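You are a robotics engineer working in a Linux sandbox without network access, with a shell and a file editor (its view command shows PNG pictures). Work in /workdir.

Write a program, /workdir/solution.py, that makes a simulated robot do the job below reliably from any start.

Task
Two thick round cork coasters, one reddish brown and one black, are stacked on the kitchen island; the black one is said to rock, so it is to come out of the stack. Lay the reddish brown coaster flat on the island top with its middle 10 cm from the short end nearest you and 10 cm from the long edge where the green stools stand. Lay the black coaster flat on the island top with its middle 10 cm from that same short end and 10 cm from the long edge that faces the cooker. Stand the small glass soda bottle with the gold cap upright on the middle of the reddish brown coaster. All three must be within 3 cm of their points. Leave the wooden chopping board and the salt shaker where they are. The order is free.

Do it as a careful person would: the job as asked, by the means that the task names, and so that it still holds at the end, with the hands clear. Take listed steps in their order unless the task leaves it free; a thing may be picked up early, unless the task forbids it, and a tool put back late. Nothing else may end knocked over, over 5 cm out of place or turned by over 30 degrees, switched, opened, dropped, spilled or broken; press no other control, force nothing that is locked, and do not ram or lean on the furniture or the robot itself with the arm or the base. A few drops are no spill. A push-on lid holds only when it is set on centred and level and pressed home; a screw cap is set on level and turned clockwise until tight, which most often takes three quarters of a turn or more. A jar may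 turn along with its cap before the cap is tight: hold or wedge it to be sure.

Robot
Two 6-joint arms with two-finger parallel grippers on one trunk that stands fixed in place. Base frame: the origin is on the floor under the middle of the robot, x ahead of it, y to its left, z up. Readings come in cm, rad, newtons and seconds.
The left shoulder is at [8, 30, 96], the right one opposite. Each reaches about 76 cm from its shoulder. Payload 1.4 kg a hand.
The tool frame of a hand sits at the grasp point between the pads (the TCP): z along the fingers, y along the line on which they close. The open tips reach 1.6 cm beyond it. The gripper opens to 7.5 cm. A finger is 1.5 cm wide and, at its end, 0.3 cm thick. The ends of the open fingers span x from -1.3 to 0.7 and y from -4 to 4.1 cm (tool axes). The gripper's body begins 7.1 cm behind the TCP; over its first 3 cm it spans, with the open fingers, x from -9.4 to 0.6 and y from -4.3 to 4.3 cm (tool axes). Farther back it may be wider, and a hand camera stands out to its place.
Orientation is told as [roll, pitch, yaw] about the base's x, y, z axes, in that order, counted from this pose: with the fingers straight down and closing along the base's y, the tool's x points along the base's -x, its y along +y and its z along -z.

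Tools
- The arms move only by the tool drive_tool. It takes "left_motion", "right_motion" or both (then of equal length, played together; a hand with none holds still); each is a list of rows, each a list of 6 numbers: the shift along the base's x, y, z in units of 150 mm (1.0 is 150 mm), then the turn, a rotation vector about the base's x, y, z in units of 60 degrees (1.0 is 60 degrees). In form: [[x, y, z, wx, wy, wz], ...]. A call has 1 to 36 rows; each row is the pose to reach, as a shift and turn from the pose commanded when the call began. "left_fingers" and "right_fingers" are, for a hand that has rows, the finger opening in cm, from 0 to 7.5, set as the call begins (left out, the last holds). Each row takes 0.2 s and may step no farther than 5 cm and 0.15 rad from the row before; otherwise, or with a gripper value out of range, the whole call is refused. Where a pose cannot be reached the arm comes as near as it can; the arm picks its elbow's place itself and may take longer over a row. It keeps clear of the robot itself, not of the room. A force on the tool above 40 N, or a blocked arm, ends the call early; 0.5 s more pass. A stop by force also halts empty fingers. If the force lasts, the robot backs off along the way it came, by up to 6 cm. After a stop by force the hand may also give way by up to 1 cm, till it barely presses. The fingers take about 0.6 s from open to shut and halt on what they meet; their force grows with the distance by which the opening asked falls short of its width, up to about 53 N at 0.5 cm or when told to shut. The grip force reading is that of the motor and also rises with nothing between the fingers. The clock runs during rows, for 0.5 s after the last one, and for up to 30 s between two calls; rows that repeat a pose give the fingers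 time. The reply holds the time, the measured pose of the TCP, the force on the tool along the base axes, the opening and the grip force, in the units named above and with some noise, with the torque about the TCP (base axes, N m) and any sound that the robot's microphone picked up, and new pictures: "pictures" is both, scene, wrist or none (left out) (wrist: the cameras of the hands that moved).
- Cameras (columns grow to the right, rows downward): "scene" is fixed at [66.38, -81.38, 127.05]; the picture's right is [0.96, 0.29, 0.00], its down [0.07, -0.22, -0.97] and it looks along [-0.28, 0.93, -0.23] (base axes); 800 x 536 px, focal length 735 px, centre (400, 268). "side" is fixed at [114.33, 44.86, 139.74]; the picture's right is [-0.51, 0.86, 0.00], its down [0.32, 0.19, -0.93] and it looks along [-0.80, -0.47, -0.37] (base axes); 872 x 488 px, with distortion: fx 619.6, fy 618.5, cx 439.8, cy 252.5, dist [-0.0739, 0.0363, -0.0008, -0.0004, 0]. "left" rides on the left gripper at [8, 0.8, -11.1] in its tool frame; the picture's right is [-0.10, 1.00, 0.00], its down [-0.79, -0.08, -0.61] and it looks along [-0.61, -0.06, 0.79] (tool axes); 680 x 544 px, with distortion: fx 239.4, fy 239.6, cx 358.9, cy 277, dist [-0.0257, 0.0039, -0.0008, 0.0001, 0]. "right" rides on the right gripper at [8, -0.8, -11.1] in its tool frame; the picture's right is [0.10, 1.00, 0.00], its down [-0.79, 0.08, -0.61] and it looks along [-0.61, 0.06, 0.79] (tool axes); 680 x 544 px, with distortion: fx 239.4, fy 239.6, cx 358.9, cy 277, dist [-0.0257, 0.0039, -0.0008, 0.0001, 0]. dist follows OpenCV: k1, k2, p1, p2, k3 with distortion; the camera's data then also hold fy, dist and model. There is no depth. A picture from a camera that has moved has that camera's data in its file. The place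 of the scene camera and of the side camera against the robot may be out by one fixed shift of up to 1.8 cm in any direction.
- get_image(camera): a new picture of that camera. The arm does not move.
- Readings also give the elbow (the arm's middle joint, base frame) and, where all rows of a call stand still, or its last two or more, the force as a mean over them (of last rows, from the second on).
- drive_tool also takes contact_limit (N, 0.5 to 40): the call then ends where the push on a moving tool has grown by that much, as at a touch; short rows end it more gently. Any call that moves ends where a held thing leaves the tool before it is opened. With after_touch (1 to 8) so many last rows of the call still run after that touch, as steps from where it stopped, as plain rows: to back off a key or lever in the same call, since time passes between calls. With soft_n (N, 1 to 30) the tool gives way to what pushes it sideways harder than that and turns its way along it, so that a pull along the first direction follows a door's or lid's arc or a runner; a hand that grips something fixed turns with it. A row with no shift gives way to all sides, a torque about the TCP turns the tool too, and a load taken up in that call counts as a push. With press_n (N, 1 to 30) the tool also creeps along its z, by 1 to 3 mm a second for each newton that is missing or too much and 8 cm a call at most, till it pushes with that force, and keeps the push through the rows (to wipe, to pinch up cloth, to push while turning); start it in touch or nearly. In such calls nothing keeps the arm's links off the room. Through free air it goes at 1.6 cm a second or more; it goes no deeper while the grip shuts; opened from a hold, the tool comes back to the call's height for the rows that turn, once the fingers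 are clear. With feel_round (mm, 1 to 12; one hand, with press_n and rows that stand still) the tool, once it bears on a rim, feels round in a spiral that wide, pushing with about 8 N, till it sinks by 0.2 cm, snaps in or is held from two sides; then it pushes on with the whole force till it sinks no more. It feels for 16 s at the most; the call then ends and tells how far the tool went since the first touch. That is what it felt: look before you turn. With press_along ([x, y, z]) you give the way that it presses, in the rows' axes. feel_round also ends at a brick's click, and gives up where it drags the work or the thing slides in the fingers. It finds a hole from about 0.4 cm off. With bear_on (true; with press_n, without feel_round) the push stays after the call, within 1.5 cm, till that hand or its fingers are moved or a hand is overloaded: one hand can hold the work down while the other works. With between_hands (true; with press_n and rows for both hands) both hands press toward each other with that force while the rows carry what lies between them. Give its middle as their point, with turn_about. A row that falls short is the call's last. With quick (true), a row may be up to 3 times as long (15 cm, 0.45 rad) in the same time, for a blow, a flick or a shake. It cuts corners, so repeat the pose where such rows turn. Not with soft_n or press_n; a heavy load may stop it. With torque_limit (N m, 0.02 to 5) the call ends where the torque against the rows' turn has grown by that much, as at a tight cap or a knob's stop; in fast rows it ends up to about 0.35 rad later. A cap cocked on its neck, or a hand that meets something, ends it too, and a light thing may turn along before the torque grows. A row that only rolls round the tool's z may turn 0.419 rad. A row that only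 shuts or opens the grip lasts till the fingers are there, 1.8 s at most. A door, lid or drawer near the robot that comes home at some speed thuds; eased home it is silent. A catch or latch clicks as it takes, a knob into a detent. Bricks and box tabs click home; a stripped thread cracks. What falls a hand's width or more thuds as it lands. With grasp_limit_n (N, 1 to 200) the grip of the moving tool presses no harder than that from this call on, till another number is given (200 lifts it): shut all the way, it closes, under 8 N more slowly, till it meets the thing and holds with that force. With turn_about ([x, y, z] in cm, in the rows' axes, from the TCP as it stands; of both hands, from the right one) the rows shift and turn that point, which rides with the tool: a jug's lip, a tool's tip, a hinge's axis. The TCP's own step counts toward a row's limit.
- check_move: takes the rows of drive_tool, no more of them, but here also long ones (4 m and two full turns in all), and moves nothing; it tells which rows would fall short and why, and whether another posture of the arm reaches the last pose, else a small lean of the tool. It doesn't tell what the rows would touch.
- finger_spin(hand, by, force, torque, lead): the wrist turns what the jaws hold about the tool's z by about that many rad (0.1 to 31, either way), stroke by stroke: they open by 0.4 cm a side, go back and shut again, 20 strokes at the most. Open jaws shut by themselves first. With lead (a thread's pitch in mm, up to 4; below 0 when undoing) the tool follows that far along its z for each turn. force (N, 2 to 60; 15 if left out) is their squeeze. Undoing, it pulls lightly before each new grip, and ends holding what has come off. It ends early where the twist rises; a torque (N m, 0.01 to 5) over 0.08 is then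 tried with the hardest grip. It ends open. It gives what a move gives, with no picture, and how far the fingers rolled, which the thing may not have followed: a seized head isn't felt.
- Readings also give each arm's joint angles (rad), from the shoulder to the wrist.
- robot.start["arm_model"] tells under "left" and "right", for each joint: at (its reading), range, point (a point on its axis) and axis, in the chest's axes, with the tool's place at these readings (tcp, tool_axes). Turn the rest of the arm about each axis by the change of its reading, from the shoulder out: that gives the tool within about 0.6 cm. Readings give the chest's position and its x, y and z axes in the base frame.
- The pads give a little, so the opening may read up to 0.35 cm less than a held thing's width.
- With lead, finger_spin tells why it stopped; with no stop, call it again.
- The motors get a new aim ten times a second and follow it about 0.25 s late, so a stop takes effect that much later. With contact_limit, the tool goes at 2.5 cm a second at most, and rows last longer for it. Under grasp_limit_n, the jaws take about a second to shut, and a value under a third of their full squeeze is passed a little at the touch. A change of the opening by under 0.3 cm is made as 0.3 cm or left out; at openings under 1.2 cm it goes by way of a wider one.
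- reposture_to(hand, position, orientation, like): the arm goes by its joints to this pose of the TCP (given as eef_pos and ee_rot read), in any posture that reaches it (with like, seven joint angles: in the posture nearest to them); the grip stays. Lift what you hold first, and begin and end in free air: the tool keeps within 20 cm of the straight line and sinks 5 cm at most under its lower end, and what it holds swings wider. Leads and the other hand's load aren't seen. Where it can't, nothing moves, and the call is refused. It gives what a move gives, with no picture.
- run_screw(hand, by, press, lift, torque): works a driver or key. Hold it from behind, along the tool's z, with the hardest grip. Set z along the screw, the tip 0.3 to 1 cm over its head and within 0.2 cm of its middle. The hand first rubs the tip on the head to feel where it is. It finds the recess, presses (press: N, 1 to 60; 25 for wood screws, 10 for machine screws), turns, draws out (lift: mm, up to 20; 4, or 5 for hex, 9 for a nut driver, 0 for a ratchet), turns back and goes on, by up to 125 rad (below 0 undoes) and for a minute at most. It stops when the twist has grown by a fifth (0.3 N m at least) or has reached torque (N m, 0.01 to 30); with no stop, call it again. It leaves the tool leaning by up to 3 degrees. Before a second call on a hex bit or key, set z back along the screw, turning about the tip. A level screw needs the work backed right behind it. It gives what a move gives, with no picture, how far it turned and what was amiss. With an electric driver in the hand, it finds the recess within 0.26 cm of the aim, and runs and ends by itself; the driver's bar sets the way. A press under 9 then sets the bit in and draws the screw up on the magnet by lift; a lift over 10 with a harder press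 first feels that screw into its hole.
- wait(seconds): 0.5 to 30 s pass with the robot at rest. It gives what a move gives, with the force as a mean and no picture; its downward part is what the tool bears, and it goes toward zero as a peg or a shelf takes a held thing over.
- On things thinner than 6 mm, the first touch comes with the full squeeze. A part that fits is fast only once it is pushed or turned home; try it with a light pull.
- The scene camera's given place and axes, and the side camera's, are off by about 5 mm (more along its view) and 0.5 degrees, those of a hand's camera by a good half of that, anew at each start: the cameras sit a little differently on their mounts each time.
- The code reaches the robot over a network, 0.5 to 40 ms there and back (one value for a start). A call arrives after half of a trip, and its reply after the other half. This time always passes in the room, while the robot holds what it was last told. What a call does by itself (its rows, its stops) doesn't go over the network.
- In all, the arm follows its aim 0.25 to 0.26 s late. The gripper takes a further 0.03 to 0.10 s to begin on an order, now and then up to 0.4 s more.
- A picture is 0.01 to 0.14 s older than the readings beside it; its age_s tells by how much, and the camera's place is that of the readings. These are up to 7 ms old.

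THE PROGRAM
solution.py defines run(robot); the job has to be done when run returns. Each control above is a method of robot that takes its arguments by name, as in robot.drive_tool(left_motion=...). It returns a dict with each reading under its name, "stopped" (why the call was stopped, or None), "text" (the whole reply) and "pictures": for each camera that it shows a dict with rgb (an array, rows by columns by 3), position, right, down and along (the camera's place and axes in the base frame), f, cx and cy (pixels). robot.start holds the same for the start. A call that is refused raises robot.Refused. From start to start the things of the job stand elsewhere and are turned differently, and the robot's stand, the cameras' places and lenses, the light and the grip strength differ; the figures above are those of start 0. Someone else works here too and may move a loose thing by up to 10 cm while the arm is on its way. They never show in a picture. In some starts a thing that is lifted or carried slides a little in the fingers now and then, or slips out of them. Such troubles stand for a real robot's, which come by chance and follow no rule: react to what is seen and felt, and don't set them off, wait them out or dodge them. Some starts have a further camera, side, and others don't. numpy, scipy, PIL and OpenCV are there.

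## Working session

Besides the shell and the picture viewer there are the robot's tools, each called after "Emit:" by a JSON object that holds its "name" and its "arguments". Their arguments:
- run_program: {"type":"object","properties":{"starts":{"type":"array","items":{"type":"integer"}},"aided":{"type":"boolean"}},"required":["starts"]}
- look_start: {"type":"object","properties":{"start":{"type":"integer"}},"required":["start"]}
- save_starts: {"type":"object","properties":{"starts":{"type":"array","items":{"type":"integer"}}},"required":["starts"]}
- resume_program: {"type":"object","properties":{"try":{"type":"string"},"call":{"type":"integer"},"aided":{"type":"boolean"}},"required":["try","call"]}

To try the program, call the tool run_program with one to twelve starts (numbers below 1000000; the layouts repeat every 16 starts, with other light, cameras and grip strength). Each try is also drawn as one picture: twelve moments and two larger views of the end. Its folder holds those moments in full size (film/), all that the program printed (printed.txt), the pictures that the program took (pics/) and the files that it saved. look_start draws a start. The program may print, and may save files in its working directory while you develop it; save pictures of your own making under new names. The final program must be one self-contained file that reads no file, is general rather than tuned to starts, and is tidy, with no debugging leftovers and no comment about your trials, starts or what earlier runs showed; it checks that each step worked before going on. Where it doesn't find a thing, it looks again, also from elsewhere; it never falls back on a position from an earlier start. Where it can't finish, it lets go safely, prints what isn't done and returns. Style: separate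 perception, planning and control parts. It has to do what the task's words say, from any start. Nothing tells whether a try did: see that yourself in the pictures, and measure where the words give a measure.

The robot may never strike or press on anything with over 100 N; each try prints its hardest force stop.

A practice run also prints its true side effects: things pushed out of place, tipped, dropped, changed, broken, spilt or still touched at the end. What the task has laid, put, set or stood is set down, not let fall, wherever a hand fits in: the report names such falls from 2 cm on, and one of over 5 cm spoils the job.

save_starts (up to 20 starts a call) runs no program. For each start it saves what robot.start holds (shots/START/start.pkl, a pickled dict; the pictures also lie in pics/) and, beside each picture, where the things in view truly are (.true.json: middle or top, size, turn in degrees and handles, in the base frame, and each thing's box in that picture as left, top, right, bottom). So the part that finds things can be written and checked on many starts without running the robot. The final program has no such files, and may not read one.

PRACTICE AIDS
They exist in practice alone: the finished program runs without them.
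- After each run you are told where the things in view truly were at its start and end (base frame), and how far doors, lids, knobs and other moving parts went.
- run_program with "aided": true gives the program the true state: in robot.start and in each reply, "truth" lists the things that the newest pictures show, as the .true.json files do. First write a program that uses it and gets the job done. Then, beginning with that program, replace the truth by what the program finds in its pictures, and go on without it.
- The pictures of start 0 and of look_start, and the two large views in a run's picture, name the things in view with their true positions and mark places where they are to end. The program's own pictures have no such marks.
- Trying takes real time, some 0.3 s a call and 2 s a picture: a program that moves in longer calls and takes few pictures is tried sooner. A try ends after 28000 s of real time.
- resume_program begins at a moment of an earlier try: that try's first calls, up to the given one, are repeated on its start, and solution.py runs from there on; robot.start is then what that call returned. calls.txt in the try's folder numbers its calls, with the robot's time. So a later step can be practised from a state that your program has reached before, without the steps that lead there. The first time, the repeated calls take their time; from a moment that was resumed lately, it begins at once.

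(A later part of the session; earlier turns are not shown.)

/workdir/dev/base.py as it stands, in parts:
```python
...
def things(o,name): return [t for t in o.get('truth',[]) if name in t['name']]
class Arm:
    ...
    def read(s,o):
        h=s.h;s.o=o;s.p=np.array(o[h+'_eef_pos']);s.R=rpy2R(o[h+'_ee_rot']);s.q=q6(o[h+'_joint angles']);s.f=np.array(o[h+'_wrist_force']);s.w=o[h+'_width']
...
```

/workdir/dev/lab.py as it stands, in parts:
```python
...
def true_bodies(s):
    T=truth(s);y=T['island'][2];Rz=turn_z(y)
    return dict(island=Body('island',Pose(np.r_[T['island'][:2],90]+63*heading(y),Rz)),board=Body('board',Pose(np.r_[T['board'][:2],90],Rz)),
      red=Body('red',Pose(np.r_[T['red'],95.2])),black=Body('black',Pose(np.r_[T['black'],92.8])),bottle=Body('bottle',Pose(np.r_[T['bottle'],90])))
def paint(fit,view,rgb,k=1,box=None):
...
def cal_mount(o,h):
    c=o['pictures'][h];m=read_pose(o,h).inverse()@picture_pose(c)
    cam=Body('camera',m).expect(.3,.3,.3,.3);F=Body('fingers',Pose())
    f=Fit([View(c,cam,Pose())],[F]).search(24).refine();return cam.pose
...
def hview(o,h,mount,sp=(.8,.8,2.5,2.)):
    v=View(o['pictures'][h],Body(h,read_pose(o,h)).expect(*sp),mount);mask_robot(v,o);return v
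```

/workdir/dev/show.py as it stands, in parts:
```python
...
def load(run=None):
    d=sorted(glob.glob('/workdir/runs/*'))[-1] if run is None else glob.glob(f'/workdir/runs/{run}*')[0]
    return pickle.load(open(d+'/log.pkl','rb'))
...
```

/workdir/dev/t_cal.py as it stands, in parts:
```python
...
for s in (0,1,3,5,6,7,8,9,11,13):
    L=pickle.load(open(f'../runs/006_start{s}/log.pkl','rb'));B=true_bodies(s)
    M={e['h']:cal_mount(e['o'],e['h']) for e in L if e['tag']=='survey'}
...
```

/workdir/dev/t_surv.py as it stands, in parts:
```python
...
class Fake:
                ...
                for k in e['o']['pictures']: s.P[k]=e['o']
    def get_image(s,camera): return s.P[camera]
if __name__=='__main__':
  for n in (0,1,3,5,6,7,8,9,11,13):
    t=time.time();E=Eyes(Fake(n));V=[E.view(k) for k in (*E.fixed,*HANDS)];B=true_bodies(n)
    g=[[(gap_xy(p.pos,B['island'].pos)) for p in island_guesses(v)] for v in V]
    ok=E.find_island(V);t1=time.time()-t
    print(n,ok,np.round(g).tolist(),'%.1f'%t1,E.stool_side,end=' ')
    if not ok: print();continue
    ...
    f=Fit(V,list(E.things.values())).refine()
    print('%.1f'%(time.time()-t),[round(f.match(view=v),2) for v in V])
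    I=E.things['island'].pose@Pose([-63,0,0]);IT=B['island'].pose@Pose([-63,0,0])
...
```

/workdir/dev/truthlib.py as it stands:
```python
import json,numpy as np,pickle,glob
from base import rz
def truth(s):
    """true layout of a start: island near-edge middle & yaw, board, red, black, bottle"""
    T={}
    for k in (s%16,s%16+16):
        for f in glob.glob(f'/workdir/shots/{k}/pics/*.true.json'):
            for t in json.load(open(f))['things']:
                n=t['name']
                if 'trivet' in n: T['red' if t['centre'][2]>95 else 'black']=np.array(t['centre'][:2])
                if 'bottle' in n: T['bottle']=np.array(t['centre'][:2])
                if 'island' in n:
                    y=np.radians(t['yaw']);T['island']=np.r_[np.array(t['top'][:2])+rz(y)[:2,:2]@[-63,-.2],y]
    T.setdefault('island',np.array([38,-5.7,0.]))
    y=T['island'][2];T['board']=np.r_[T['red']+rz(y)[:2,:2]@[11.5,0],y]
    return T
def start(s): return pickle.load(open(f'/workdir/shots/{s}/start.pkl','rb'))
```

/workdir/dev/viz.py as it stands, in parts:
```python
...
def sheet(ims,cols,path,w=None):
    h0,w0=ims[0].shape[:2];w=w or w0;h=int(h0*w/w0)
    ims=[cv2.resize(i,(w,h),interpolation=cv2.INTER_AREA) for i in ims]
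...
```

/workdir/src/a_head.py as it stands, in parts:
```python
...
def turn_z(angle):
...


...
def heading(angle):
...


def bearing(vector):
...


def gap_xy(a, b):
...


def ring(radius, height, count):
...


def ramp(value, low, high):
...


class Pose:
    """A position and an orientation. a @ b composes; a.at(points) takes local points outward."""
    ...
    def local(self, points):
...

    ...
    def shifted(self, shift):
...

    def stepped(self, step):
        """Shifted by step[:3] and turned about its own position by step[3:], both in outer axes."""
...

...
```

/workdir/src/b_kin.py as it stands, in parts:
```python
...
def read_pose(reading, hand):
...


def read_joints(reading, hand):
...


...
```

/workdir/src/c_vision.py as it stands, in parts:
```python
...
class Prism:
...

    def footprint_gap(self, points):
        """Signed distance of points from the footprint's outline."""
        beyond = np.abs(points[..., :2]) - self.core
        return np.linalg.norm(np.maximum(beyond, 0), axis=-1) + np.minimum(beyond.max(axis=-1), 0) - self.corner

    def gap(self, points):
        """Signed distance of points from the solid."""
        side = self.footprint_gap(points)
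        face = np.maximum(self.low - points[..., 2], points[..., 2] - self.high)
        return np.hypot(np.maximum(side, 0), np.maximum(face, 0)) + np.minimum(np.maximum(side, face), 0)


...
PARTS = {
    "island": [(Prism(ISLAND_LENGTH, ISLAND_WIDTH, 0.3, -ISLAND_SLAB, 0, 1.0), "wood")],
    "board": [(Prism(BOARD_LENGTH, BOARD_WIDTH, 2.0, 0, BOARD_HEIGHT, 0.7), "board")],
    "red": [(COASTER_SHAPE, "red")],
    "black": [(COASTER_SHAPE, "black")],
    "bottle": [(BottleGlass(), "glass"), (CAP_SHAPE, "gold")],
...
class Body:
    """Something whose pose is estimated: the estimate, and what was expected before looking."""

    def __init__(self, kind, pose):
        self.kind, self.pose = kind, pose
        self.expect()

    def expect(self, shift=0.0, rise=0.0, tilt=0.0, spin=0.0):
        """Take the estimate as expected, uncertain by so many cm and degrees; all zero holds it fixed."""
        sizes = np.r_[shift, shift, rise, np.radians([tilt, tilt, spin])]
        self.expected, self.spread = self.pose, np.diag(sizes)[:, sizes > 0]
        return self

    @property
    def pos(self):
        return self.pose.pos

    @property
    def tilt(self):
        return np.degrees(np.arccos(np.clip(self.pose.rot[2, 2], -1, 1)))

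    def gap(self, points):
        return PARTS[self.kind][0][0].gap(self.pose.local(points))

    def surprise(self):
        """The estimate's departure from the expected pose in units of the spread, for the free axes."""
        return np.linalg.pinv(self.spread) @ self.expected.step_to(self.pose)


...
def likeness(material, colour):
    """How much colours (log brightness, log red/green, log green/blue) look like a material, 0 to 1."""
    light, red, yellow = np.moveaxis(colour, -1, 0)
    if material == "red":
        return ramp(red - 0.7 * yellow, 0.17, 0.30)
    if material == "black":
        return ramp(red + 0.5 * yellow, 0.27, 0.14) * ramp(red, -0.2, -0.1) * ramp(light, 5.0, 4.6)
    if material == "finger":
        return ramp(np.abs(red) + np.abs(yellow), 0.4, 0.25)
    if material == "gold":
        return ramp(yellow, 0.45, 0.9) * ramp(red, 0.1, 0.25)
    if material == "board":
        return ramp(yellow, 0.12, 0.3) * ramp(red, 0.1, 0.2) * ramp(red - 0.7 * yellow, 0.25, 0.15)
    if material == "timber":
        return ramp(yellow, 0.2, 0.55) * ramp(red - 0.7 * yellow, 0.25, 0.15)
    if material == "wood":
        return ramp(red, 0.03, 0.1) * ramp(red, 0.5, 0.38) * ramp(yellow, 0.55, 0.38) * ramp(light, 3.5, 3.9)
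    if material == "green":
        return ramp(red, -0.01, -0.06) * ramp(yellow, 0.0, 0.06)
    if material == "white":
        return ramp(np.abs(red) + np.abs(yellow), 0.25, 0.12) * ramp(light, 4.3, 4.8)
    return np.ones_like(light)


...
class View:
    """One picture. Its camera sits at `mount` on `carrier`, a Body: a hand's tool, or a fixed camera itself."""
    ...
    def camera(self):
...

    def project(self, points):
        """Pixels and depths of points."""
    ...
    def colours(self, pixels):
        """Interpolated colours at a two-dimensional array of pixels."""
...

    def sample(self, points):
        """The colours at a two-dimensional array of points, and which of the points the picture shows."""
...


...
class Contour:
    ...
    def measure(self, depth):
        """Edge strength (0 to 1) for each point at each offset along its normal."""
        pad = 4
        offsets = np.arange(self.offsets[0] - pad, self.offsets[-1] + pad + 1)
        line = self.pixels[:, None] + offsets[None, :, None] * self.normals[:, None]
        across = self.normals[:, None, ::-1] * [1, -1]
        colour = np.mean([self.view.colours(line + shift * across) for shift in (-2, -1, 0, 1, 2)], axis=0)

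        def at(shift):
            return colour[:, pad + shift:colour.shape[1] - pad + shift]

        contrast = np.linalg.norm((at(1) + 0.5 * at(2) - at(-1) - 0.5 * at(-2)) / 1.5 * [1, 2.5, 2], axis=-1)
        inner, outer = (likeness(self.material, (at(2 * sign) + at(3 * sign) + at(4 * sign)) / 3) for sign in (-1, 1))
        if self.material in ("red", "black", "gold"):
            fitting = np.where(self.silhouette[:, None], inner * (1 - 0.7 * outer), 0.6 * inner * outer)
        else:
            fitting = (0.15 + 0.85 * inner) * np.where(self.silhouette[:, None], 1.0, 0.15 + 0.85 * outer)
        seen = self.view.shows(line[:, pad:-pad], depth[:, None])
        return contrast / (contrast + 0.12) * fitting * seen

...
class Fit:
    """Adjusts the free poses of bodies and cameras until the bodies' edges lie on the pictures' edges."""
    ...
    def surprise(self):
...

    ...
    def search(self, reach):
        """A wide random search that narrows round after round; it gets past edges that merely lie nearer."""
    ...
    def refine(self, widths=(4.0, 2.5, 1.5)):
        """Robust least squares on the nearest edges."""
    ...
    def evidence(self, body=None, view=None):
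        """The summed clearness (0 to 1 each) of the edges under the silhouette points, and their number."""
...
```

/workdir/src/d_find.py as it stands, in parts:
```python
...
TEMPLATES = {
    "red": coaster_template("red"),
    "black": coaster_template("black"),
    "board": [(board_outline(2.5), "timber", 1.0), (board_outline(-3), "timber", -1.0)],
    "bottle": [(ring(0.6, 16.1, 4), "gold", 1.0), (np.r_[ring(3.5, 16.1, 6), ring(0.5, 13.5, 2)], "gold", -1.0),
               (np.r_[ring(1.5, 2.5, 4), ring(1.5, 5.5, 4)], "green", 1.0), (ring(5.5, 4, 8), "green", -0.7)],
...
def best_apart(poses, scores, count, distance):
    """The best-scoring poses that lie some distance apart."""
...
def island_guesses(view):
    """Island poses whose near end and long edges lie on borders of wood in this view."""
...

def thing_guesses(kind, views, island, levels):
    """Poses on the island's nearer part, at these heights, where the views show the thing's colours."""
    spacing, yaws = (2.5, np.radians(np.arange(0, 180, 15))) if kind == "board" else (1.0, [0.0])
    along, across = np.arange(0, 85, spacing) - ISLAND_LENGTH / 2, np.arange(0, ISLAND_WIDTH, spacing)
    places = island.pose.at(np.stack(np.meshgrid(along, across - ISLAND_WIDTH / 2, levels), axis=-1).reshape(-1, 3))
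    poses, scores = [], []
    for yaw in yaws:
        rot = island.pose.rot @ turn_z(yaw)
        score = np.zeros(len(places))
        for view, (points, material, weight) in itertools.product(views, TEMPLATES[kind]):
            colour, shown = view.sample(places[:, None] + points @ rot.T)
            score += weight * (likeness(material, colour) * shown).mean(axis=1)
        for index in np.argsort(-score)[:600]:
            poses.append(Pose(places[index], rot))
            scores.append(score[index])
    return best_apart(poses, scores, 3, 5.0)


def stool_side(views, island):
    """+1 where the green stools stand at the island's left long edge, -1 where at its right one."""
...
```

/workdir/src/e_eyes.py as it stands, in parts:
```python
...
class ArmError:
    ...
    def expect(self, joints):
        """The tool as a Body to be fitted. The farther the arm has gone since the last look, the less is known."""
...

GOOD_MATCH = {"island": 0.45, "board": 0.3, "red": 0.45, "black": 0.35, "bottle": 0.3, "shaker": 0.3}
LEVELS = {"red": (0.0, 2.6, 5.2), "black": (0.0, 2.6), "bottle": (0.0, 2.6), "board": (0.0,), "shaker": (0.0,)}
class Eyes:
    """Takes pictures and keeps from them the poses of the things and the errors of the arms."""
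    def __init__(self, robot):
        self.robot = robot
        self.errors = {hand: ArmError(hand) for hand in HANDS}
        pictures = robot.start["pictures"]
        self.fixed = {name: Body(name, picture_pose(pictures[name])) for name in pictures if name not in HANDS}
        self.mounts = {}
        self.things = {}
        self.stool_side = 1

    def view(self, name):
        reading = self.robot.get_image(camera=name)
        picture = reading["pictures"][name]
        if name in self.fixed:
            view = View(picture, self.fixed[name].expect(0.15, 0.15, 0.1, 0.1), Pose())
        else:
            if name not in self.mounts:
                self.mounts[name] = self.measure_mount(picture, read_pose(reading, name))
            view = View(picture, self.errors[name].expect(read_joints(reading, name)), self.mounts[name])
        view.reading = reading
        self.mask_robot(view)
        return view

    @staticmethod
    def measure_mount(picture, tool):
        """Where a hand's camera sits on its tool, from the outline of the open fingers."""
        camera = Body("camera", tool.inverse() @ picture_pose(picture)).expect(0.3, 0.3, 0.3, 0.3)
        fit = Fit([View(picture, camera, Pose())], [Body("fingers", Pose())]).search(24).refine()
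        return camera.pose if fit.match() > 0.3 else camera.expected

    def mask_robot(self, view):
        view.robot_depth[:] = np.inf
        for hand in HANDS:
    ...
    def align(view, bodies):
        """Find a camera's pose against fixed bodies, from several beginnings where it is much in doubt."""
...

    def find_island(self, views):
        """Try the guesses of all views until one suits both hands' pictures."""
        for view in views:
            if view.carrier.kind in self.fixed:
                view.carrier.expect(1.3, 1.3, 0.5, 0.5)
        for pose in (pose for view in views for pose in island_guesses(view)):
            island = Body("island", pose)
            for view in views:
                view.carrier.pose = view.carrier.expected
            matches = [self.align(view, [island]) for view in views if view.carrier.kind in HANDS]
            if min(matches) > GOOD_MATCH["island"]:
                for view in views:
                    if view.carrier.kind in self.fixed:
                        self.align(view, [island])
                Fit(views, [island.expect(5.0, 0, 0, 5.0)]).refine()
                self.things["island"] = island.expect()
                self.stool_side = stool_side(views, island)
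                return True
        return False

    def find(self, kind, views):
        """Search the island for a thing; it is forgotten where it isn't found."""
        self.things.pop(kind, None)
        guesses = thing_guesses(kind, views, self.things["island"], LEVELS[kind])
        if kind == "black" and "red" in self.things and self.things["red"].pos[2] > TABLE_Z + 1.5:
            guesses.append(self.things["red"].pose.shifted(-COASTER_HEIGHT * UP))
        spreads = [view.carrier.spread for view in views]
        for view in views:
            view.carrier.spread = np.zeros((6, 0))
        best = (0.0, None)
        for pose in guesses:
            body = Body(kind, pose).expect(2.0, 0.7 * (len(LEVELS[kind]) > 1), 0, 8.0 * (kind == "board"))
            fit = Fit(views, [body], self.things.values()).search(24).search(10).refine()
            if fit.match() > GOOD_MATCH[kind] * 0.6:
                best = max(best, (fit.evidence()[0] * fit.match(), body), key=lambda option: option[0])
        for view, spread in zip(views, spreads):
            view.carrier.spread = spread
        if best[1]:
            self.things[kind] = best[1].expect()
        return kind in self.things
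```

```bash
cd /workdir && python3 - <<'E'
p='src/e_eyes.py';s=open(p).read()
a=s.index("    def view(self, name):");b=s.index("    @staticmethod\n    def measure_mount")
s=s[:a]+'''    def photograph(self, names):
        self.reading = self.robot.wait(seconds=0.5)
        views = []
        for name in names:
            picture = self.robot.get_image(camera=name)["pictures"][name]
            if name in self.fixed:
                views.append(View(picture, self.fixed[name].expect(0.15, 0.15, 0.1, 0.1), Pose()))
            else:
                if name not in self.mounts:
                    self.mounts[name] = self.measure_mount(picture, read_pose(self.reading, name))
                views.append(View(picture, self.errors[name].expect(read_joints(self.reading, name)), self.mounts[name]))
            self.mask_robot(views[-1])
        return views

'''+s[b:]
s=s.replace("view.reading","self.reading").replace("        self.robot = robot\n","        self.robot, self.reading = robot, robot.start\n")
open(p,'w').write(s)
p='dev/t_surv.py';s=open(p).read()
s=s.replace("    def get_image","    def wait(s,seconds): return s.P['right']\n    def get_image").replace("[E.view(k) for k in (*E.fixed,*HANDS)]","E.photograph((*E.fixed,*HANDS))")
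open(p,'w').write(s)
E
cd dev && time python3 t_surv.py
```

```text
0 True [[33.0, 82.0], [7.0, 42.0], [1.0, 10.0], [9.0, 20.0]] 2.0 1 4.7 [np.float64(0.56), np.float64(0.3), np.float64(0.34), np.float64(0.34)]
    island:[-9.2 25.1  0. ] 0.49 red:[ 10.  -25.3  -1. ] 0.25 black:[ 10.  -25.7  -0.8] 0.44 board:[ 10.  -22.7   0. ] 0.35 bottle:[  9.9 -26.8   2.8] 0.40 shaker:[32. 15.  0.] 0.43
1 True [[3.0, 118.0], [30.0, 40.0], [2.0, 24.0], [7.0, 38.0]] 1.2 1 3.8 [np.float64(0.78), np.float64(0.7), np.float64(0.8), np.float64(0.81)]
    island:[-0.7  0.2  0. ] 0.79 red:[ 0.4 -0.2 -0.3] 0.95 black:[ 0.5 -0.2 -0.2] 0.79 board:[ 0.3 -0.5  0. ] 0.71 bottle:[ 0.8  0.  -0.1] 0.59 shaker:[55.  0.  0.] 0.48
3 True [[15.0, 41.0], [2.0, 113.0], [3.0, 18.0], [4.0, 31.0]] 3.0 1 5.7 [np.float64(0.45), np.float64(0.61), np.float64(0.75), np.float64(0.82)]
    island:[-0.1  0.1  0. ] 0.80 red:[ 0.6 -0.3 -0.4] 0.82 black:[ 0.9  0.  -0.6] 0.35 board:[ 0.4 -0.   0. ] 0.46 bottle:[ 0.1  0.1 -0.2] 0.59 shaker:[ 9. 33.  0.] 0.32
5 True [[3.0, 108.0], [1.0, 61.0], [1.0, 10.0], [7.0, 24.0]] 1.1 1 3.7 [np.float64(0.78), np.float64(0.85), np.float64(0.8), np.float64(0.81)]
    island:[-1.  -0.5  0. ] 0.94 red:[ 0.3 -0.2 -0.2] 0.92 black:[ 0.3 -0.  -0.2] 0.53 board:[ 0.6 -0.6  0. ] 0.70 bottle:[0.6 0.1 0.2] 0.65 shaker:[56.  0.  0.] 0.58
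6 True [[29.0, 61.0], [3.0, 9.0], [3.0, 11.0], [3.0, 19.0]] 3.4 1 6.2 [np.float64(0.79), np.float64(0.69), np.float64(0.82), np.float64(0.79)]
    island:[-0.7  0.5  0. ] 0.87 red:[ 0.4 -0.3 -0.1] 0.87 black:[ 0.3 -0.3 -0.1] 0.71 board:[ 0.7 -0.5  0. ] 0.69 bottle:[ 0.8 -0.5  0.5] 0.62 shaker:[47.  4.  0.] 0.47
7 True [[2.0, 10.0], [14.0, 7.0], [2.0, 9.0], [2.0, 19.0]] 1.2 1 3.9 [np.float64(0.8), np.float64(0.63), np.float64(0.73), np.float64(0.82)]
    island:[ 0.6 -0.3  0. ] 0.89 red:[ 0.4  0.1 -0.1] 0.76 black:[0.2 0.1 0.1] 0.70 board:[-0.   0.5  0. ] 0.60 bottle:[ 0.4  0.  -0.1] 0.55 shaker:[44.  0.  0.] 0.47
8 True [[15.0, 3.0], [2.0, 56.0], [2.0, 8.0], [2.0, 25.0]] 1.1 1 3.7 [np.float64(0.73), np.float64(0.54), np.float64(0.77), np.float64(0.79)]
    island:[-15.1   0.6   0. ] 0.70 red:[16.3 -0.  -0.6] 0.93 black:[16.6  0.1 -0.6] 0.68 board:[15.7  0.   0. ] 0.54 bottle:[16.5  0.1 -0.3] 0.69 shaker:[76.  0.  0.] 0.51
9 True [[63.0, 23.0], [79.0, 49.0], [3.0, 44.0], [3.0, 13.0]] 3.6 1 5.5 [0.0, np.float64(0.36), np.float64(0.35), np.float64(0.4)]
    island:[ -5.  -68.6   0. ] 0.43 black:[ 31.1 -21.7  -0.8] 0.35 board:[22.3 20.3  0. ] 0.23 bottle:[ -5.4 -14.   -0.6] 0.35 shaker:[6. 0. 0.] 0.50
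11 True [[2.0, 24.0], [16.0, 63.0], [2.0, 7.0], [1.0, 29.0]] 1.2 1 3.8 [np.float64(0.78), np.float64(0.7), np.float64(0.77), np.float64(0.81)]
    island:[ 0.1 -0.2  0. ] 0.88 red:[ 0.5 -0.1 -0.3] 0.83 black:[ 0.4  0.  -0.2] 0.66 board:[0.4 0.2 0. ] 0.67 bottle:[ 0.9  0.2 -0.1] 0.58 shaker:[43.  1.  0.] 0.53
13 True [[3.0, 18.0], [3.0, 18.0], [15.0, 25.0], [5.0, 31.0]] 1.2 1 3.8 [np.float64(0.79), np.float64(0.86), np.float64(0.72), np.float64(0.77)]
    island:[-0.9 -0.7  0. ] 0.91 red:[ 0.3 -0.1 -0.2] 0.83 black:[0.3 0.  0. ] 0.64 board:[-0.3  0.1  0. ] 0.68 bottle:[ 0.1 -0.2 -0.3] 0.58 shaker:[55.  1.  0.] 0.51
real	0m45.003s
user	1m2.162s
sys	0m0.783s
```

```bash
cd /workdir && python3 - <<'E'
p='src/e_eyes.py';s=open(p).read()
a=s.index("    def find_island(self");b=s.index("    def find(self")
s=s[:a]+'''    def find_island(self, views):
        """Try the guesses of all views, and keep the one that suits all pictures best."""
        for view in views:
            if view.carrier.kind in self.fixed:
                view.carrier.expect(1.3, 1.3, 0.5, 0.5)
        guesses = [island_guesses(view) for view in views]
        options = []
        for pose in (pose for poses in guesses for pose in poses):
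            if any(gap_xy(pose.pos, island.pos) < 3 and match > 0.7 for _, match, island, _ in options):
                continue
            island = Body("island", pose)
            for view in views:
                self.align(view, [island])
            fit = Fit(views, [island.expect(5.0, 0, 0, 5.0)]).refine()
            merit = fit.evidence()[0] * fit.match() - 2 * (fit.surprise() ** 2).sum()
            match = min(fit.match(view=view) for view in views if view.carrier.kind in HANDS)
            options.append((merit, match, island, [view.carrier.pose for view in views]))
        _, match, island, poses = max(options, key=lambda option: option[0])
        self.options = options
        for view, pose in zip(views, poses):
            view.carrier.pose = pose if match > GOOD_MATCH["island"] else view.carrier.expected
        if match > GOOD_MATCH["island"]:
            self.things["island"] = island.expect()
            self.stool_side = stool_side(views, island)
        return "island" in self.things

'''+s[b:]
s=s.replace('"island": 0.45','"island": 0.6')
open(p,'w').write(s)
p='dev/t_surv.py';s=open(p).read()
s=s.replace("np.round(g).tolist()","[(round(m),round(float(q),2),round(gap_xy(i.pos,B['island'].pos))) for m,q,i,_ in sorted(E.options,key=lambda o:-o[0])[:4]]").replace("round(f.match(view=v),2)","round(float(f.match(view=v)),2)")
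open(p,'w').write(s)
E
cd dev && time python3 t_surv.py
```

```text
0 True [(304, 0.92, 1), (228, 0.92, 4), (183, 0.7, 8), (39, 0.49, 29)] 7.7 1 10.5 [0.34, 0.5, 0.75, 0.86]
    island:[-0.8  0.   0. ] 0.81 red:[ 0.5 -0.3 -0.2] 0.59 black:[ 0.4 -0.2 -0.1] 0.51 board:[ 0.6 -0.   0. ] 0.48 bottle:[2.8 1.5 2.1] 0.42 shaker:[44.  1.  0.] 0.35
1 True [(314, 0.89, 1), (209, 0.73, 3), (53, 0.35, 39), (43, 0.34, 21)] 6.7 1 9.3 [0.78, 0.7, 0.8, 0.81]
    island:[-0.7  0.2  0. ] 0.79 red:[ 0.4 -0.2 -0.3] 0.95 black:[ 0.5 -0.2 -0.2] 0.79 board:[ 0.3 -0.5  0. ] 0.71 bottle:[ 0.8  0.  -0.1] 0.59 shaker:[55.  0.  0.] 0.48
3 True [(296, 0.94, 1), (272, 0.94, 0), (229, 0.75, 1), (70, 0.48, 17)] 7.3 1 10.2 [0.44, 0.59, 0.81, 0.84]
    island:[-0.1  0.3  0. ] 0.81 red:[ 0.7 -0.2 -0.5] 0.81 black:[ 0.7 -0.  -0.5] 0.38 board:[ 0.4 -0.   0. ] 0.46 bottle:[ 0.3 -0.1 -0.9] 0.52 shaker:[23. 22.  0.] 0.93
5 True [(431, 0.92, 1), (274, 0.7, 4), (31, 0.44, 26), (29, 0.37, 8)] 6.8 1 9.5 [0.78, 0.85, 0.8, 0.81]
    island:[-1.  -0.5  0. ] 0.94 red:[ 0.3 -0.2 -0.2] 0.92 black:[ 0.3 -0.  -0.2] 0.53 board:[ 0.6 -0.6  0. ] 0.70 bottle:[0.6 0.1 0.2] 0.65 shaker:[56.  0.  0.] 0.58
6 True [(395, 0.91, 1), (393, 0.91, 1), (254, 0.91, 3), (82, 0.4, 29)] 6.8 1 9.5 [0.79, 0.69, 0.82, 0.79]
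    island:[-0.7  0.5  0. ] 0.87 red:[ 0.4 -0.3 -0.1] 0.87 black:[ 0.3 -0.3 -0.1] 0.71 board:[ 0.7 -0.5  0. ] 0.69 bottle:[ 0.8 -0.5  0.5] 0.62 shaker:[47.  4.  0.] 0.47
7 True [(559, 0.93, 1), (359, 0.71, 14), (70, 0.59, 5), (68, 0.49, 8)] 6.6 1 9.3 [0.8, 0.63, 0.73, 0.82]
    island:[ 0.6 -0.3  0. ] 0.89 red:[ 0.4  0.1 -0.1] 0.76 black:[0.2 0.1 0.1] 0.70 board:[-0.   0.5  0. ] 0.60 bottle:[ 0.4  0.  -0.1] 0.55 shaker:[44.  0.  0.] 0.47
8 True [(564, 0.93, 1), (562, 0.93, 1), (275, 0.76, 15), (45, 0.44, 26)] 4.8 1 7.5 [0.84, 0.76, 0.83, 0.87]
    island:[0.7 0.5 0. ] 0.96 red:[ 0.5  0.1 -0.4] 0.91 black:[ 0.4  0.1 -0.2] 0.78 board:[0.  0.2 0. ] 0.54 bottle:[ 0.3  0.2 -0.6] 0.68 shaker:[62.  1.  0.] 0.56
9 True [(419, 0.8, 1), (397, 0.8, 1), (45, 0.47, 80), (44, 0.44, 43)] 7.8 -1 10.7 [0.83, 0.66, 0.78, 0.69]
    island:[0.3 0.4 0. ] 0.83 red:[ 0.6 -0.3 -0.3] 0.84 black:[ 0.6 -0.3 -0.1] 0.58 board:[ 0.5 -0.3  0. ] 0.70 bottle:[ 0.7 -0.1 -0.1] 0.63 shaker:[52. -0.  0.] 0.45
11 True [(458, 0.89, 1), (109, 0.54, 15), (66, 0.59, 25), (23, 0.31, 6)] 7.6 1 10.7 [0.78, 0.7, 0.77, 0.81]
    island:[ 0.1 -0.2  0. ] 0.88 red:[ 0.5 -0.1 -0.3] 0.83 black:[ 0.4  0.  -0.2] 0.66 board:[0.4 0.2 0. ] 0.67 bottle:[ 0.9  0.2 -0.1] 0.58 shaker:[43.  1.  0.] 0.53
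13 True [(568, 0.81, 1), (554, 0.77, 1), (437, 0.77, 2), (66, 0.33, 15)] 7.8 1 10.7 [0.79, 0.86, 0.72, 0.77]
    island:[-0.9 -0.7  0. ] 0.91 red:[ 0.3 -0.1 -0.2] 0.83 black:[0.3 0.  0. ] 0.64 board:[-0.3  0.1  0. ] 0.68 bottle:[ 0.1 -0.2 -0.3] 0.58 shaker:[55.  1.  0.] 0.51
real	1m38.389s
user	2m35.505s
sys	0m0.787s
```

```bash
cd /workdir/dev && cat > t_v.py <<'E'
from t_surv import *
ims=[]
for n in map(int,sys.argv[1:]):
    F=Fake(n);E=Eyes(F);V=E.photograph((*E.fixed,*HANDS));B=true_bodies(n)
    for v in V:
        if v.carrier.kind in E.fixed: v.carrier.expect(1.3,1.3,.5,.5)
        E.align(v,list(B.values()))
    f=Fit(V,list(B.values())).refine()
    for v in V:
        k=v.carrier.kind;print(n,k,round(f.match(view=v),2),v.carrier.surprise().round(1));ims.append(cv2.resize(paint(f,v,F.P[k]['pictures'][k]['rgb']),(500,375)))
sheet(ims,4,'o.jpg')
E
python3 t_v.py 0 3 9
```

```text
0 scene 0.79 [ 0.2 -1.   0.1  0.4  0.6  1.6]
0 side 0.49 [-0.8  0.2 -0.2 -0.2  0.2  0.5]
0 left 0.73 [-0.  -0.2 -0.1 -0.8 -1.   0.3]
0 right 0.8 [ 0.2 -0.4 -1.1 -0.8 -1.  -0.2]
3 scene 0.52 [-0.  -1.3  0.2 -0.   0.8 -1.5]
3 side 0.67 [-0.  -1.1 -0.2  0.   0.5  0.9]
3 left 0.76 [ 0.2  0.2 -0.9  0.5 -0.2 -1.3]
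3 right 0.8 [-0.   0.2  0.4 -1.  -1.6  0.8]
9 scene 0.77 [-1.4 -0.7  1.  -1.1 -0.9 -0.3]
9 side 0.6 [-0.4 -0.6  0.   0.1  0.5 -0.9]
9 left 0.73 [-0.1  0.1  0.4  0.1 -1.2  0.5]
9 right 0.79 [ 0.1  0.1  0.1 -0.5 -1.3  0. ]
```

View /workdir/dev/o.jpg

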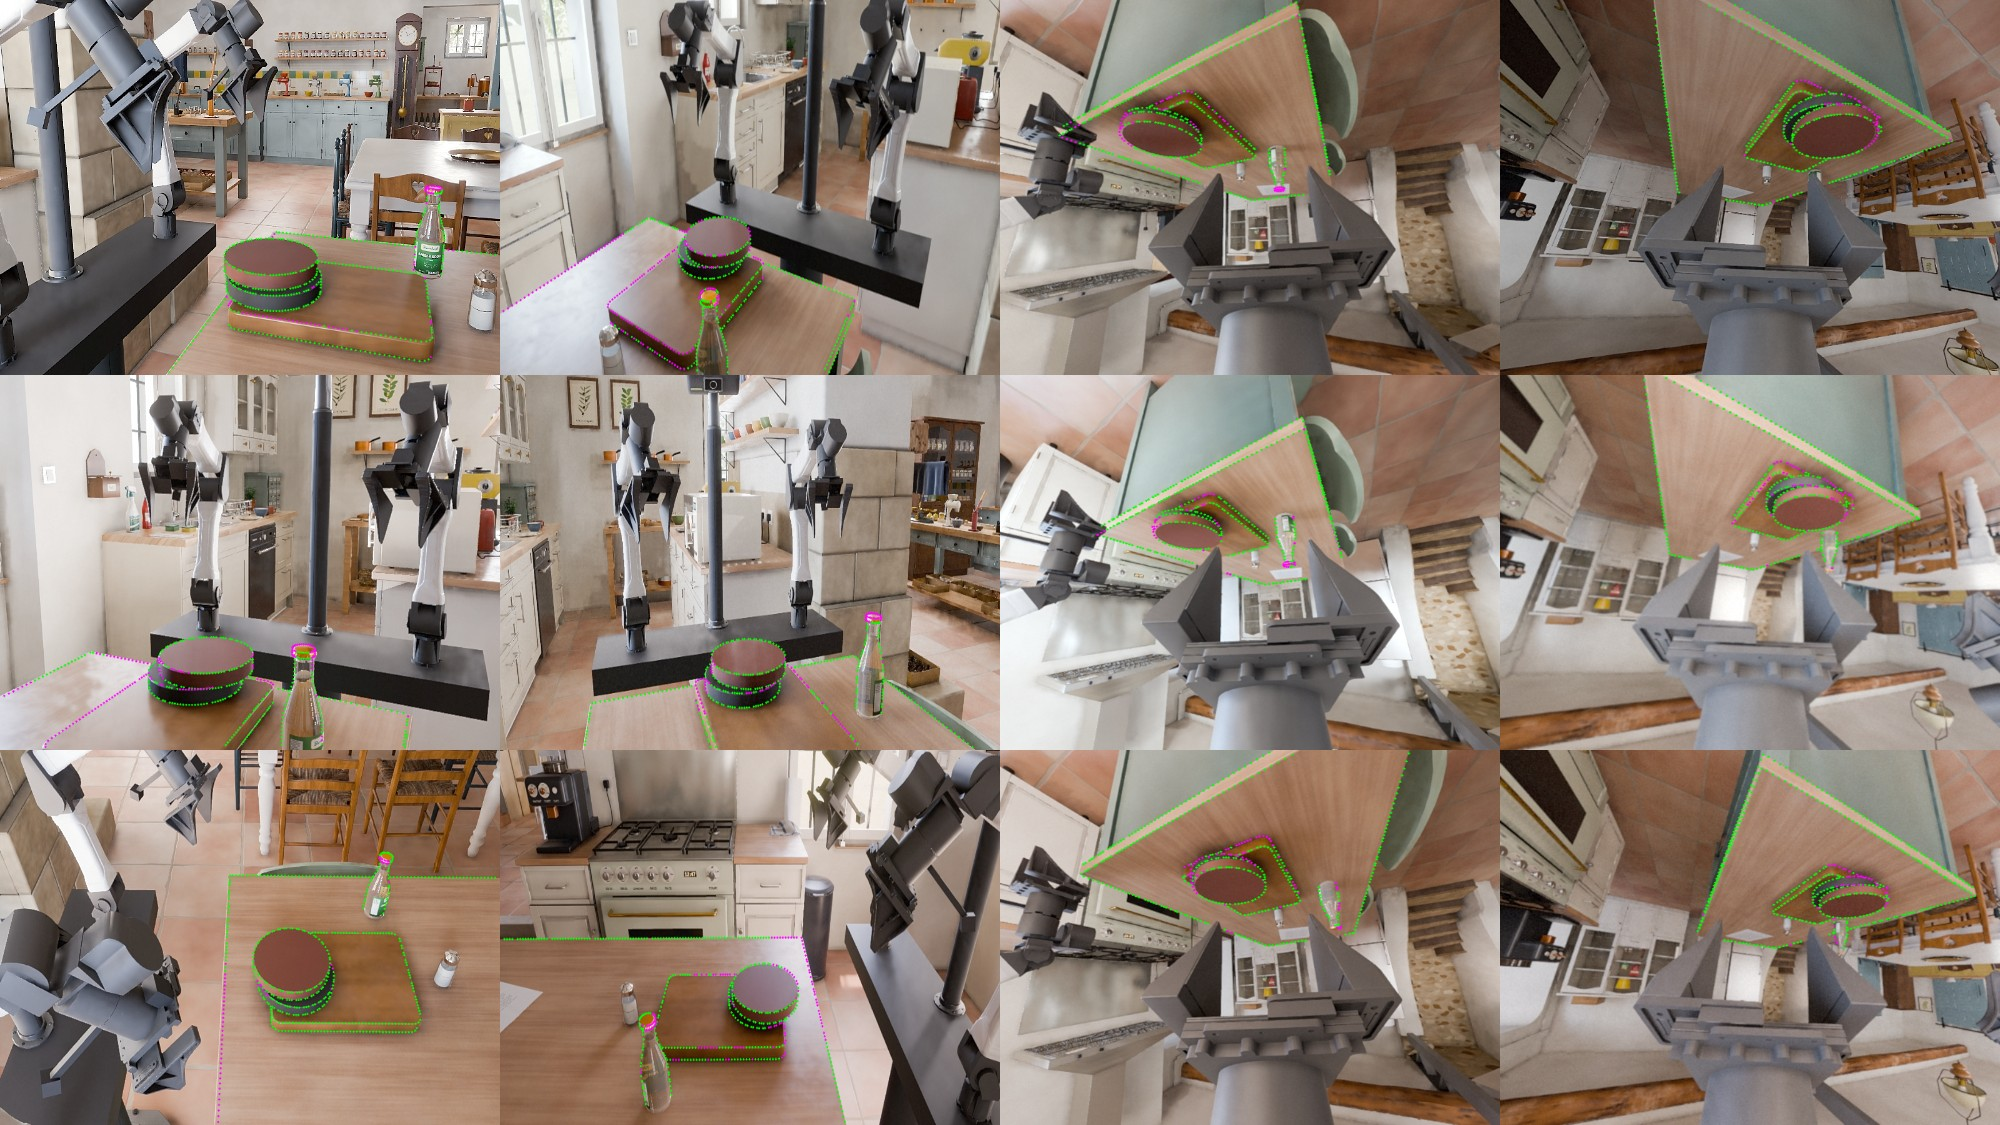

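```bash
cd /workdir/dev && cat > t_cap.py <<'E'
from lab import *
out=pickle.load(open('cal.pkl','rb'));ims=[];i=0
for s in (0,1,3,5,6,7,8,9,11,13):
    L=pickle.load(open(f'../runs/006_start{s}/log.pkl','rb'));B=true_bodies(s);k=0
    M={e['h']:cal_mount(e['o'],e['h']) for e in L if e['tag']=='survey'}
    for e in L:
        h=e['h'];o=e['o']
        if h not in o['pictures']: continue
        d=out[i]['d'];i+=1
        v=hview(o,h,M[h]);v.carrier.pose=v.carrier.pose.stepped(d);b=B['bottle'].pos
        col,sh=v.sample(b+np.array([[[0,0,16.1],[0,0,3]]]))
        if not sh.all() or k>=2: continue
        k+=1
        a=heading(bearing(b-v.camera.pos)-np.pi/2);U,Z=np.meshgrid(np.arange(-5,5,.05),np.arange(19,-1,-.05))
        px=v.project(b+U[...,None]*a+Z[...,None]*UP)[0]
        im=cv2.remap(o['pictures'][h]['rgb'][...,::-1],px.astype(np.float32),None,cv2.INTER_CUBIC)
        cv2.putText(im,'%d %.0fcm'%(s,np.linalg.norm(b-v.camera.pos)),(3,380),0,.5,(0,255,255),1);cv2.putText(im,str(col[0,0].round(2)),(3,395),0,.5,(0,255,255),1)
        ims.append(im)
sheet(ims,10,'o.jpg')
E
python3 t_cap.py
```

```text
(no output)
```

View /workdir/dev/o.jpg

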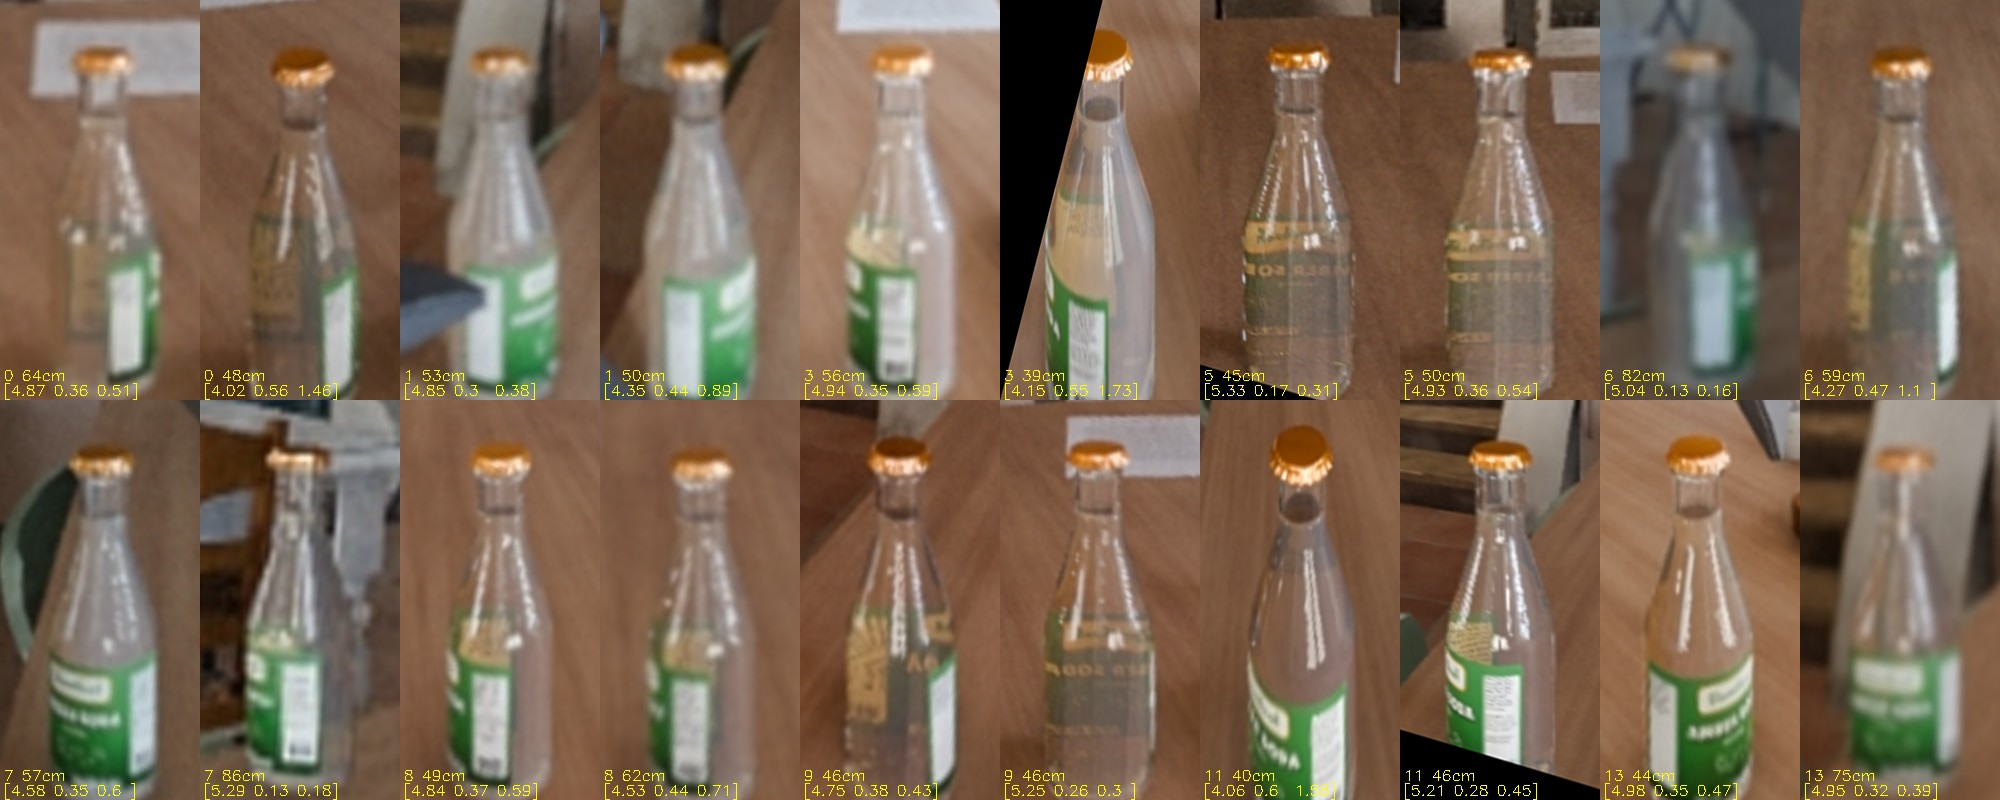

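```bash
cd /workdir && python3 - <<'E'
p='src/c_vision.py';s=open(p).read()
s=s.replace("return ramp(yellow, 0.45, 0.9) * ramp(red, 0.1, 0.25)","return ramp(yellow - 0.4 * red, 0.17, 0.4) * ramp(red, 0.1, 0.25)")
s=s.replace('''        inner, outer = (likeness(self.material, (at(2 * sign) + at(3 * sign) + at(4 * sign)) / 3) for sign in (-1, 1))
''','''        band = (1, 2) if self.material == "gold" else (2, 3, 4)
        inner, outer = (likeness(self.material, np.mean([at(sign * k) for k in band], axis=0)) for sign in (-1, 1))
''')
s=s.replace('''    def footprint_gap(self''','''    def footprint_gap(self''')
open(p,'w').write(s)
p='src/d_find.py';s=open(p).read()
a=s.index("def thing_guesses");
s=s[:a]+'''def resemblance(kind, views, places, rot):
    """For each place, how well the views' colours suit a thing there, summed over the views."""
    score = np.zeros(len(places))
    for view, (points, material, weight) in itertools.product(views, TEMPLATES[kind]):
        colour, shown = view.sample(places[:, None] + points @ rot.T)
        score += weight * (likeness(material, colour) * shown).mean(axis=1)
    return score


def support_height(places, supports):
    """The height of the highest top under each place."""
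    height = np.full(np.shape(places)[:-1], TABLE_Z)
    for body in supports:
        over = body.shape.footprint_gap(body.pose.local(places)) < 0
        height = np.where(over, np.maximum(height, body.pos[2] + body.shape.high), height)
    return height


def thing_guesses(kind, views, island, supports, rises=(0.0,)):
    """Poses on the island's nearer part where the views show the thing's colours."""
    spacing, yaws = (2.5, np.radians(np.arange(0, 180, 15))) if kind == "board" else (1.0, [0.0])
    along, across = np.arange(0, 85, spacing) - ISLAND_LENGTH / 2, np.arange(0, ISLAND_WIDTH, spacing)
    places = island.pose.at(np.stack(np.meshgrid(along, across - ISLAND_WIDTH / 2, 0), axis=-1).reshape(-1, 3))
    places[:, 2] = support_height(places, supports)
    places = np.concatenate([places + rise * UP for rise in rises])
    poses, scores = [], []
    for yaw in yaws:
        rot = island.pose.rot @ turn_z(yaw)
        score = resemblance(kind, views, places, rot)
        for index in np.argsort(-score)[:600]:
            poses.append(Pose(places[index], rot))
            scores.append(score[index])
    return best_apart(poses, scores, 4, 5.0)


def stool_side(views, island):
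    """+1 where the green stools stand at the island's left long edge, -1 where at its right one."""
    along, out = np.meshgrid(np.arange(5.0, 100.0) - ISLAND_LENGTH / 2, np.arange(1.0, 8.0) + ISLAND_WIDTH / 2)
    green = {1: 0.0, -1: 0.0}
    for view, side in itertools.product(views, green):
        points = np.dstack([along, side * out, np.full(out.shape, -2.0)])
        eye = island.pose.local(view.camera.pos)
        on_floor = eye + (points - eye) * (eye[2] + TABLE_Z) / (eye[2] + 2.0)
        past_cabinet = side * on_floor[..., 1] > ISLAND_WIDTH / 2
        colour, shown = view.sample(island.pose.at(points))
        green[side] += (likeness("green", colour) * shown * past_cabinet).sum()
    stool_side.last = green
    return max(green, key=green.get)


'''
s=s.replace('(ring(0.6, 16.1, 4), "gold", 1.0)','(ring(0.7, 16.4, 6), "gold", 1.0)')
open(p,'w').write(s)
p='src/c_vision.py';s=open(p).read()
s=s.replace('''    def gap(self, points):
        return PARTS[self.kind][0][0].gap(self.pose.local(points))
''','''    @property
    def shape(self):
        return PARTS[self.kind][0][0]

    def gap(self, points):
        return self.shape.gap(self.pose.local(points))
''')
open(p,'w').write(s)
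E
cd dev && cat > t_stat.py <<'E'
from t_surv import *
out=pickle.load(open('cal.pkl','rb'));i=0;rng=np.random.default_rng(0);R=[]
for s in (0,1,3,5,6,7,8,9,11,13):
    L=pickle.load(open(f'../runs/006_start{s}/log.pkl','rb'));B=true_bodies(s)
    M={e['h']:cal_mount(e['o'],e['h']) for e in L if e['tag']=='survey'}
    E=Eyes(Fake(s));FV=E.photograph(E.fixed);V=[]
    for v in FV: v.carrier.expect(1.3,1.3,.5,.5);E.align(v,list(B.values()));v.carrier.expect()
    SV=[]
    for e in L:
        h=e['h'];o=e['o']
        if h not in o['pictures']: continue
        d=out[i]['d'];i+=1
        v=hview(o,h,M[h]);v.carrier.pose=v.carrier.pose.stepped(d);v.carrier.expect();V.append(v)
        if e['tag']=='survey': SV.append(v)
    print(s,stool_side(SV,B['island']),{k:round(float(x)) for k,x in stool_side.last.items()},end='; ')
    for v in FV+V[::2]:
        for k in ('red','black','bottle'):
            for moved in (0,1):
                p=B[k].pose.shifted(moved*rng.uniform(5,10)*heading(rng.uniform(0,7)))
                b=Body(k,p).expect(.7);f=Fit([v],[b],[x for x in B.values() if x.kind!=k]).search(12).refine();t,n=f.evidence()
                if n>=12: R.append((k,moved,v in FV,t/n,resemblance(k,[v],b.pos[None],np.eye(3))[0],gap_xy(b.pos,B[k].pos),n))
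print()
for k in ('red','black','bottle'):
  for fx in (0,1):
    for m in (0,1):
        A=np.array([r[3:] for r in R if r[:3]==(k,m,fx)]);q=[2,10,50,90,98]
        print(k,'fixed' if fx else 'hand ','moved' if m else 'true ',len(A),'match',np.percentile(A[:,0],q),'resem',np.percentile(A[:,1],q),'err',np.percentile(A[:,2],[50,90]))
E
time python3 t_stat.py
```

```text
0 1 {1: 242, -1: 0}; 1 1 {1: 327, -1: 0}; 3 1 {1: 346, -1: 0}; 5 1 {1: 15, -1: 0}; 6 1 {1: 456, -1: 1}; 7 1 {1: 369, -1: 7}; 8 1 {1: 275, -1: 0}; 9 1 {1: 29, -1: 0}; 11 1 {1: 336, -1: 0}; 13 1 {1: 164, -1: 0}; 
red hand  true  57 match [0.6  0.68 0.87 0.95 0.97] resem [0.08 0.3  0.79 0.99 1.  ] err [0.06 0.3 ]
red hand  moved 56 match [0.   0.   0.03 0.08 0.12] resem [-0.07  0.    0.2   0.37  0.59] err [8.05 9.74]
red fixed true  20 match [0.48 0.6  0.78 0.9  0.97] resem [0.36 0.57 0.88 1.   1.  ] err [0.09 0.25]
red fixed moved 20 match [0.01 0.02 0.03 0.07 0.62] resem [0.12 0.14 0.26 0.52 0.79] err [7.74 9.72]
black hand  true  41 match [0.   0.15 0.57 0.91 0.94] resem [-0.01 -0.    0.01  0.22  0.29] err [0.19 0.38]
black hand  moved 50 match [0.   0.   0.   0.04 0.15] resem [-0.04 -0.    0.    0.06  0.15] err [7.89 9.72]
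black fixed true  20 match [0.6  0.67 0.83 0.89 0.95] resem [-0.03  0.14  0.25  0.3   0.32] err [0.08 0.23]
black fixed moved 19 match [0.   0.   0.02 0.11 0.17] resem [-0.21 -0.08  0.11  0.23  0.31] err [7.91 9.41]
bottle hand  true  47 match [0.52 0.58 0.72 0.81 0.89] resem [-0.    0.06  0.84  1.21  1.54] err [0.27 0.71]
bottle hand  moved 44 match [0.06 0.11 0.24 0.43 0.62] resem [-0.26 -0.17 -0.01  0.22  0.54] err [7.34 9.66]
bottle fixed true  20 match [0.61 0.64 0.73 0.83 0.85] resem [0.54 0.71 1.13 1.5  1.58] err [0.1  0.48]
bottle fixed moved 20 match [0.08 0.11 0.23 0.4  0.51] resem [-0.57 -0.37  0.    0.5   0.62] err [7.73 9.36]
real	0m16.497s
user	0m19.826s
sys	0m0.199s
```

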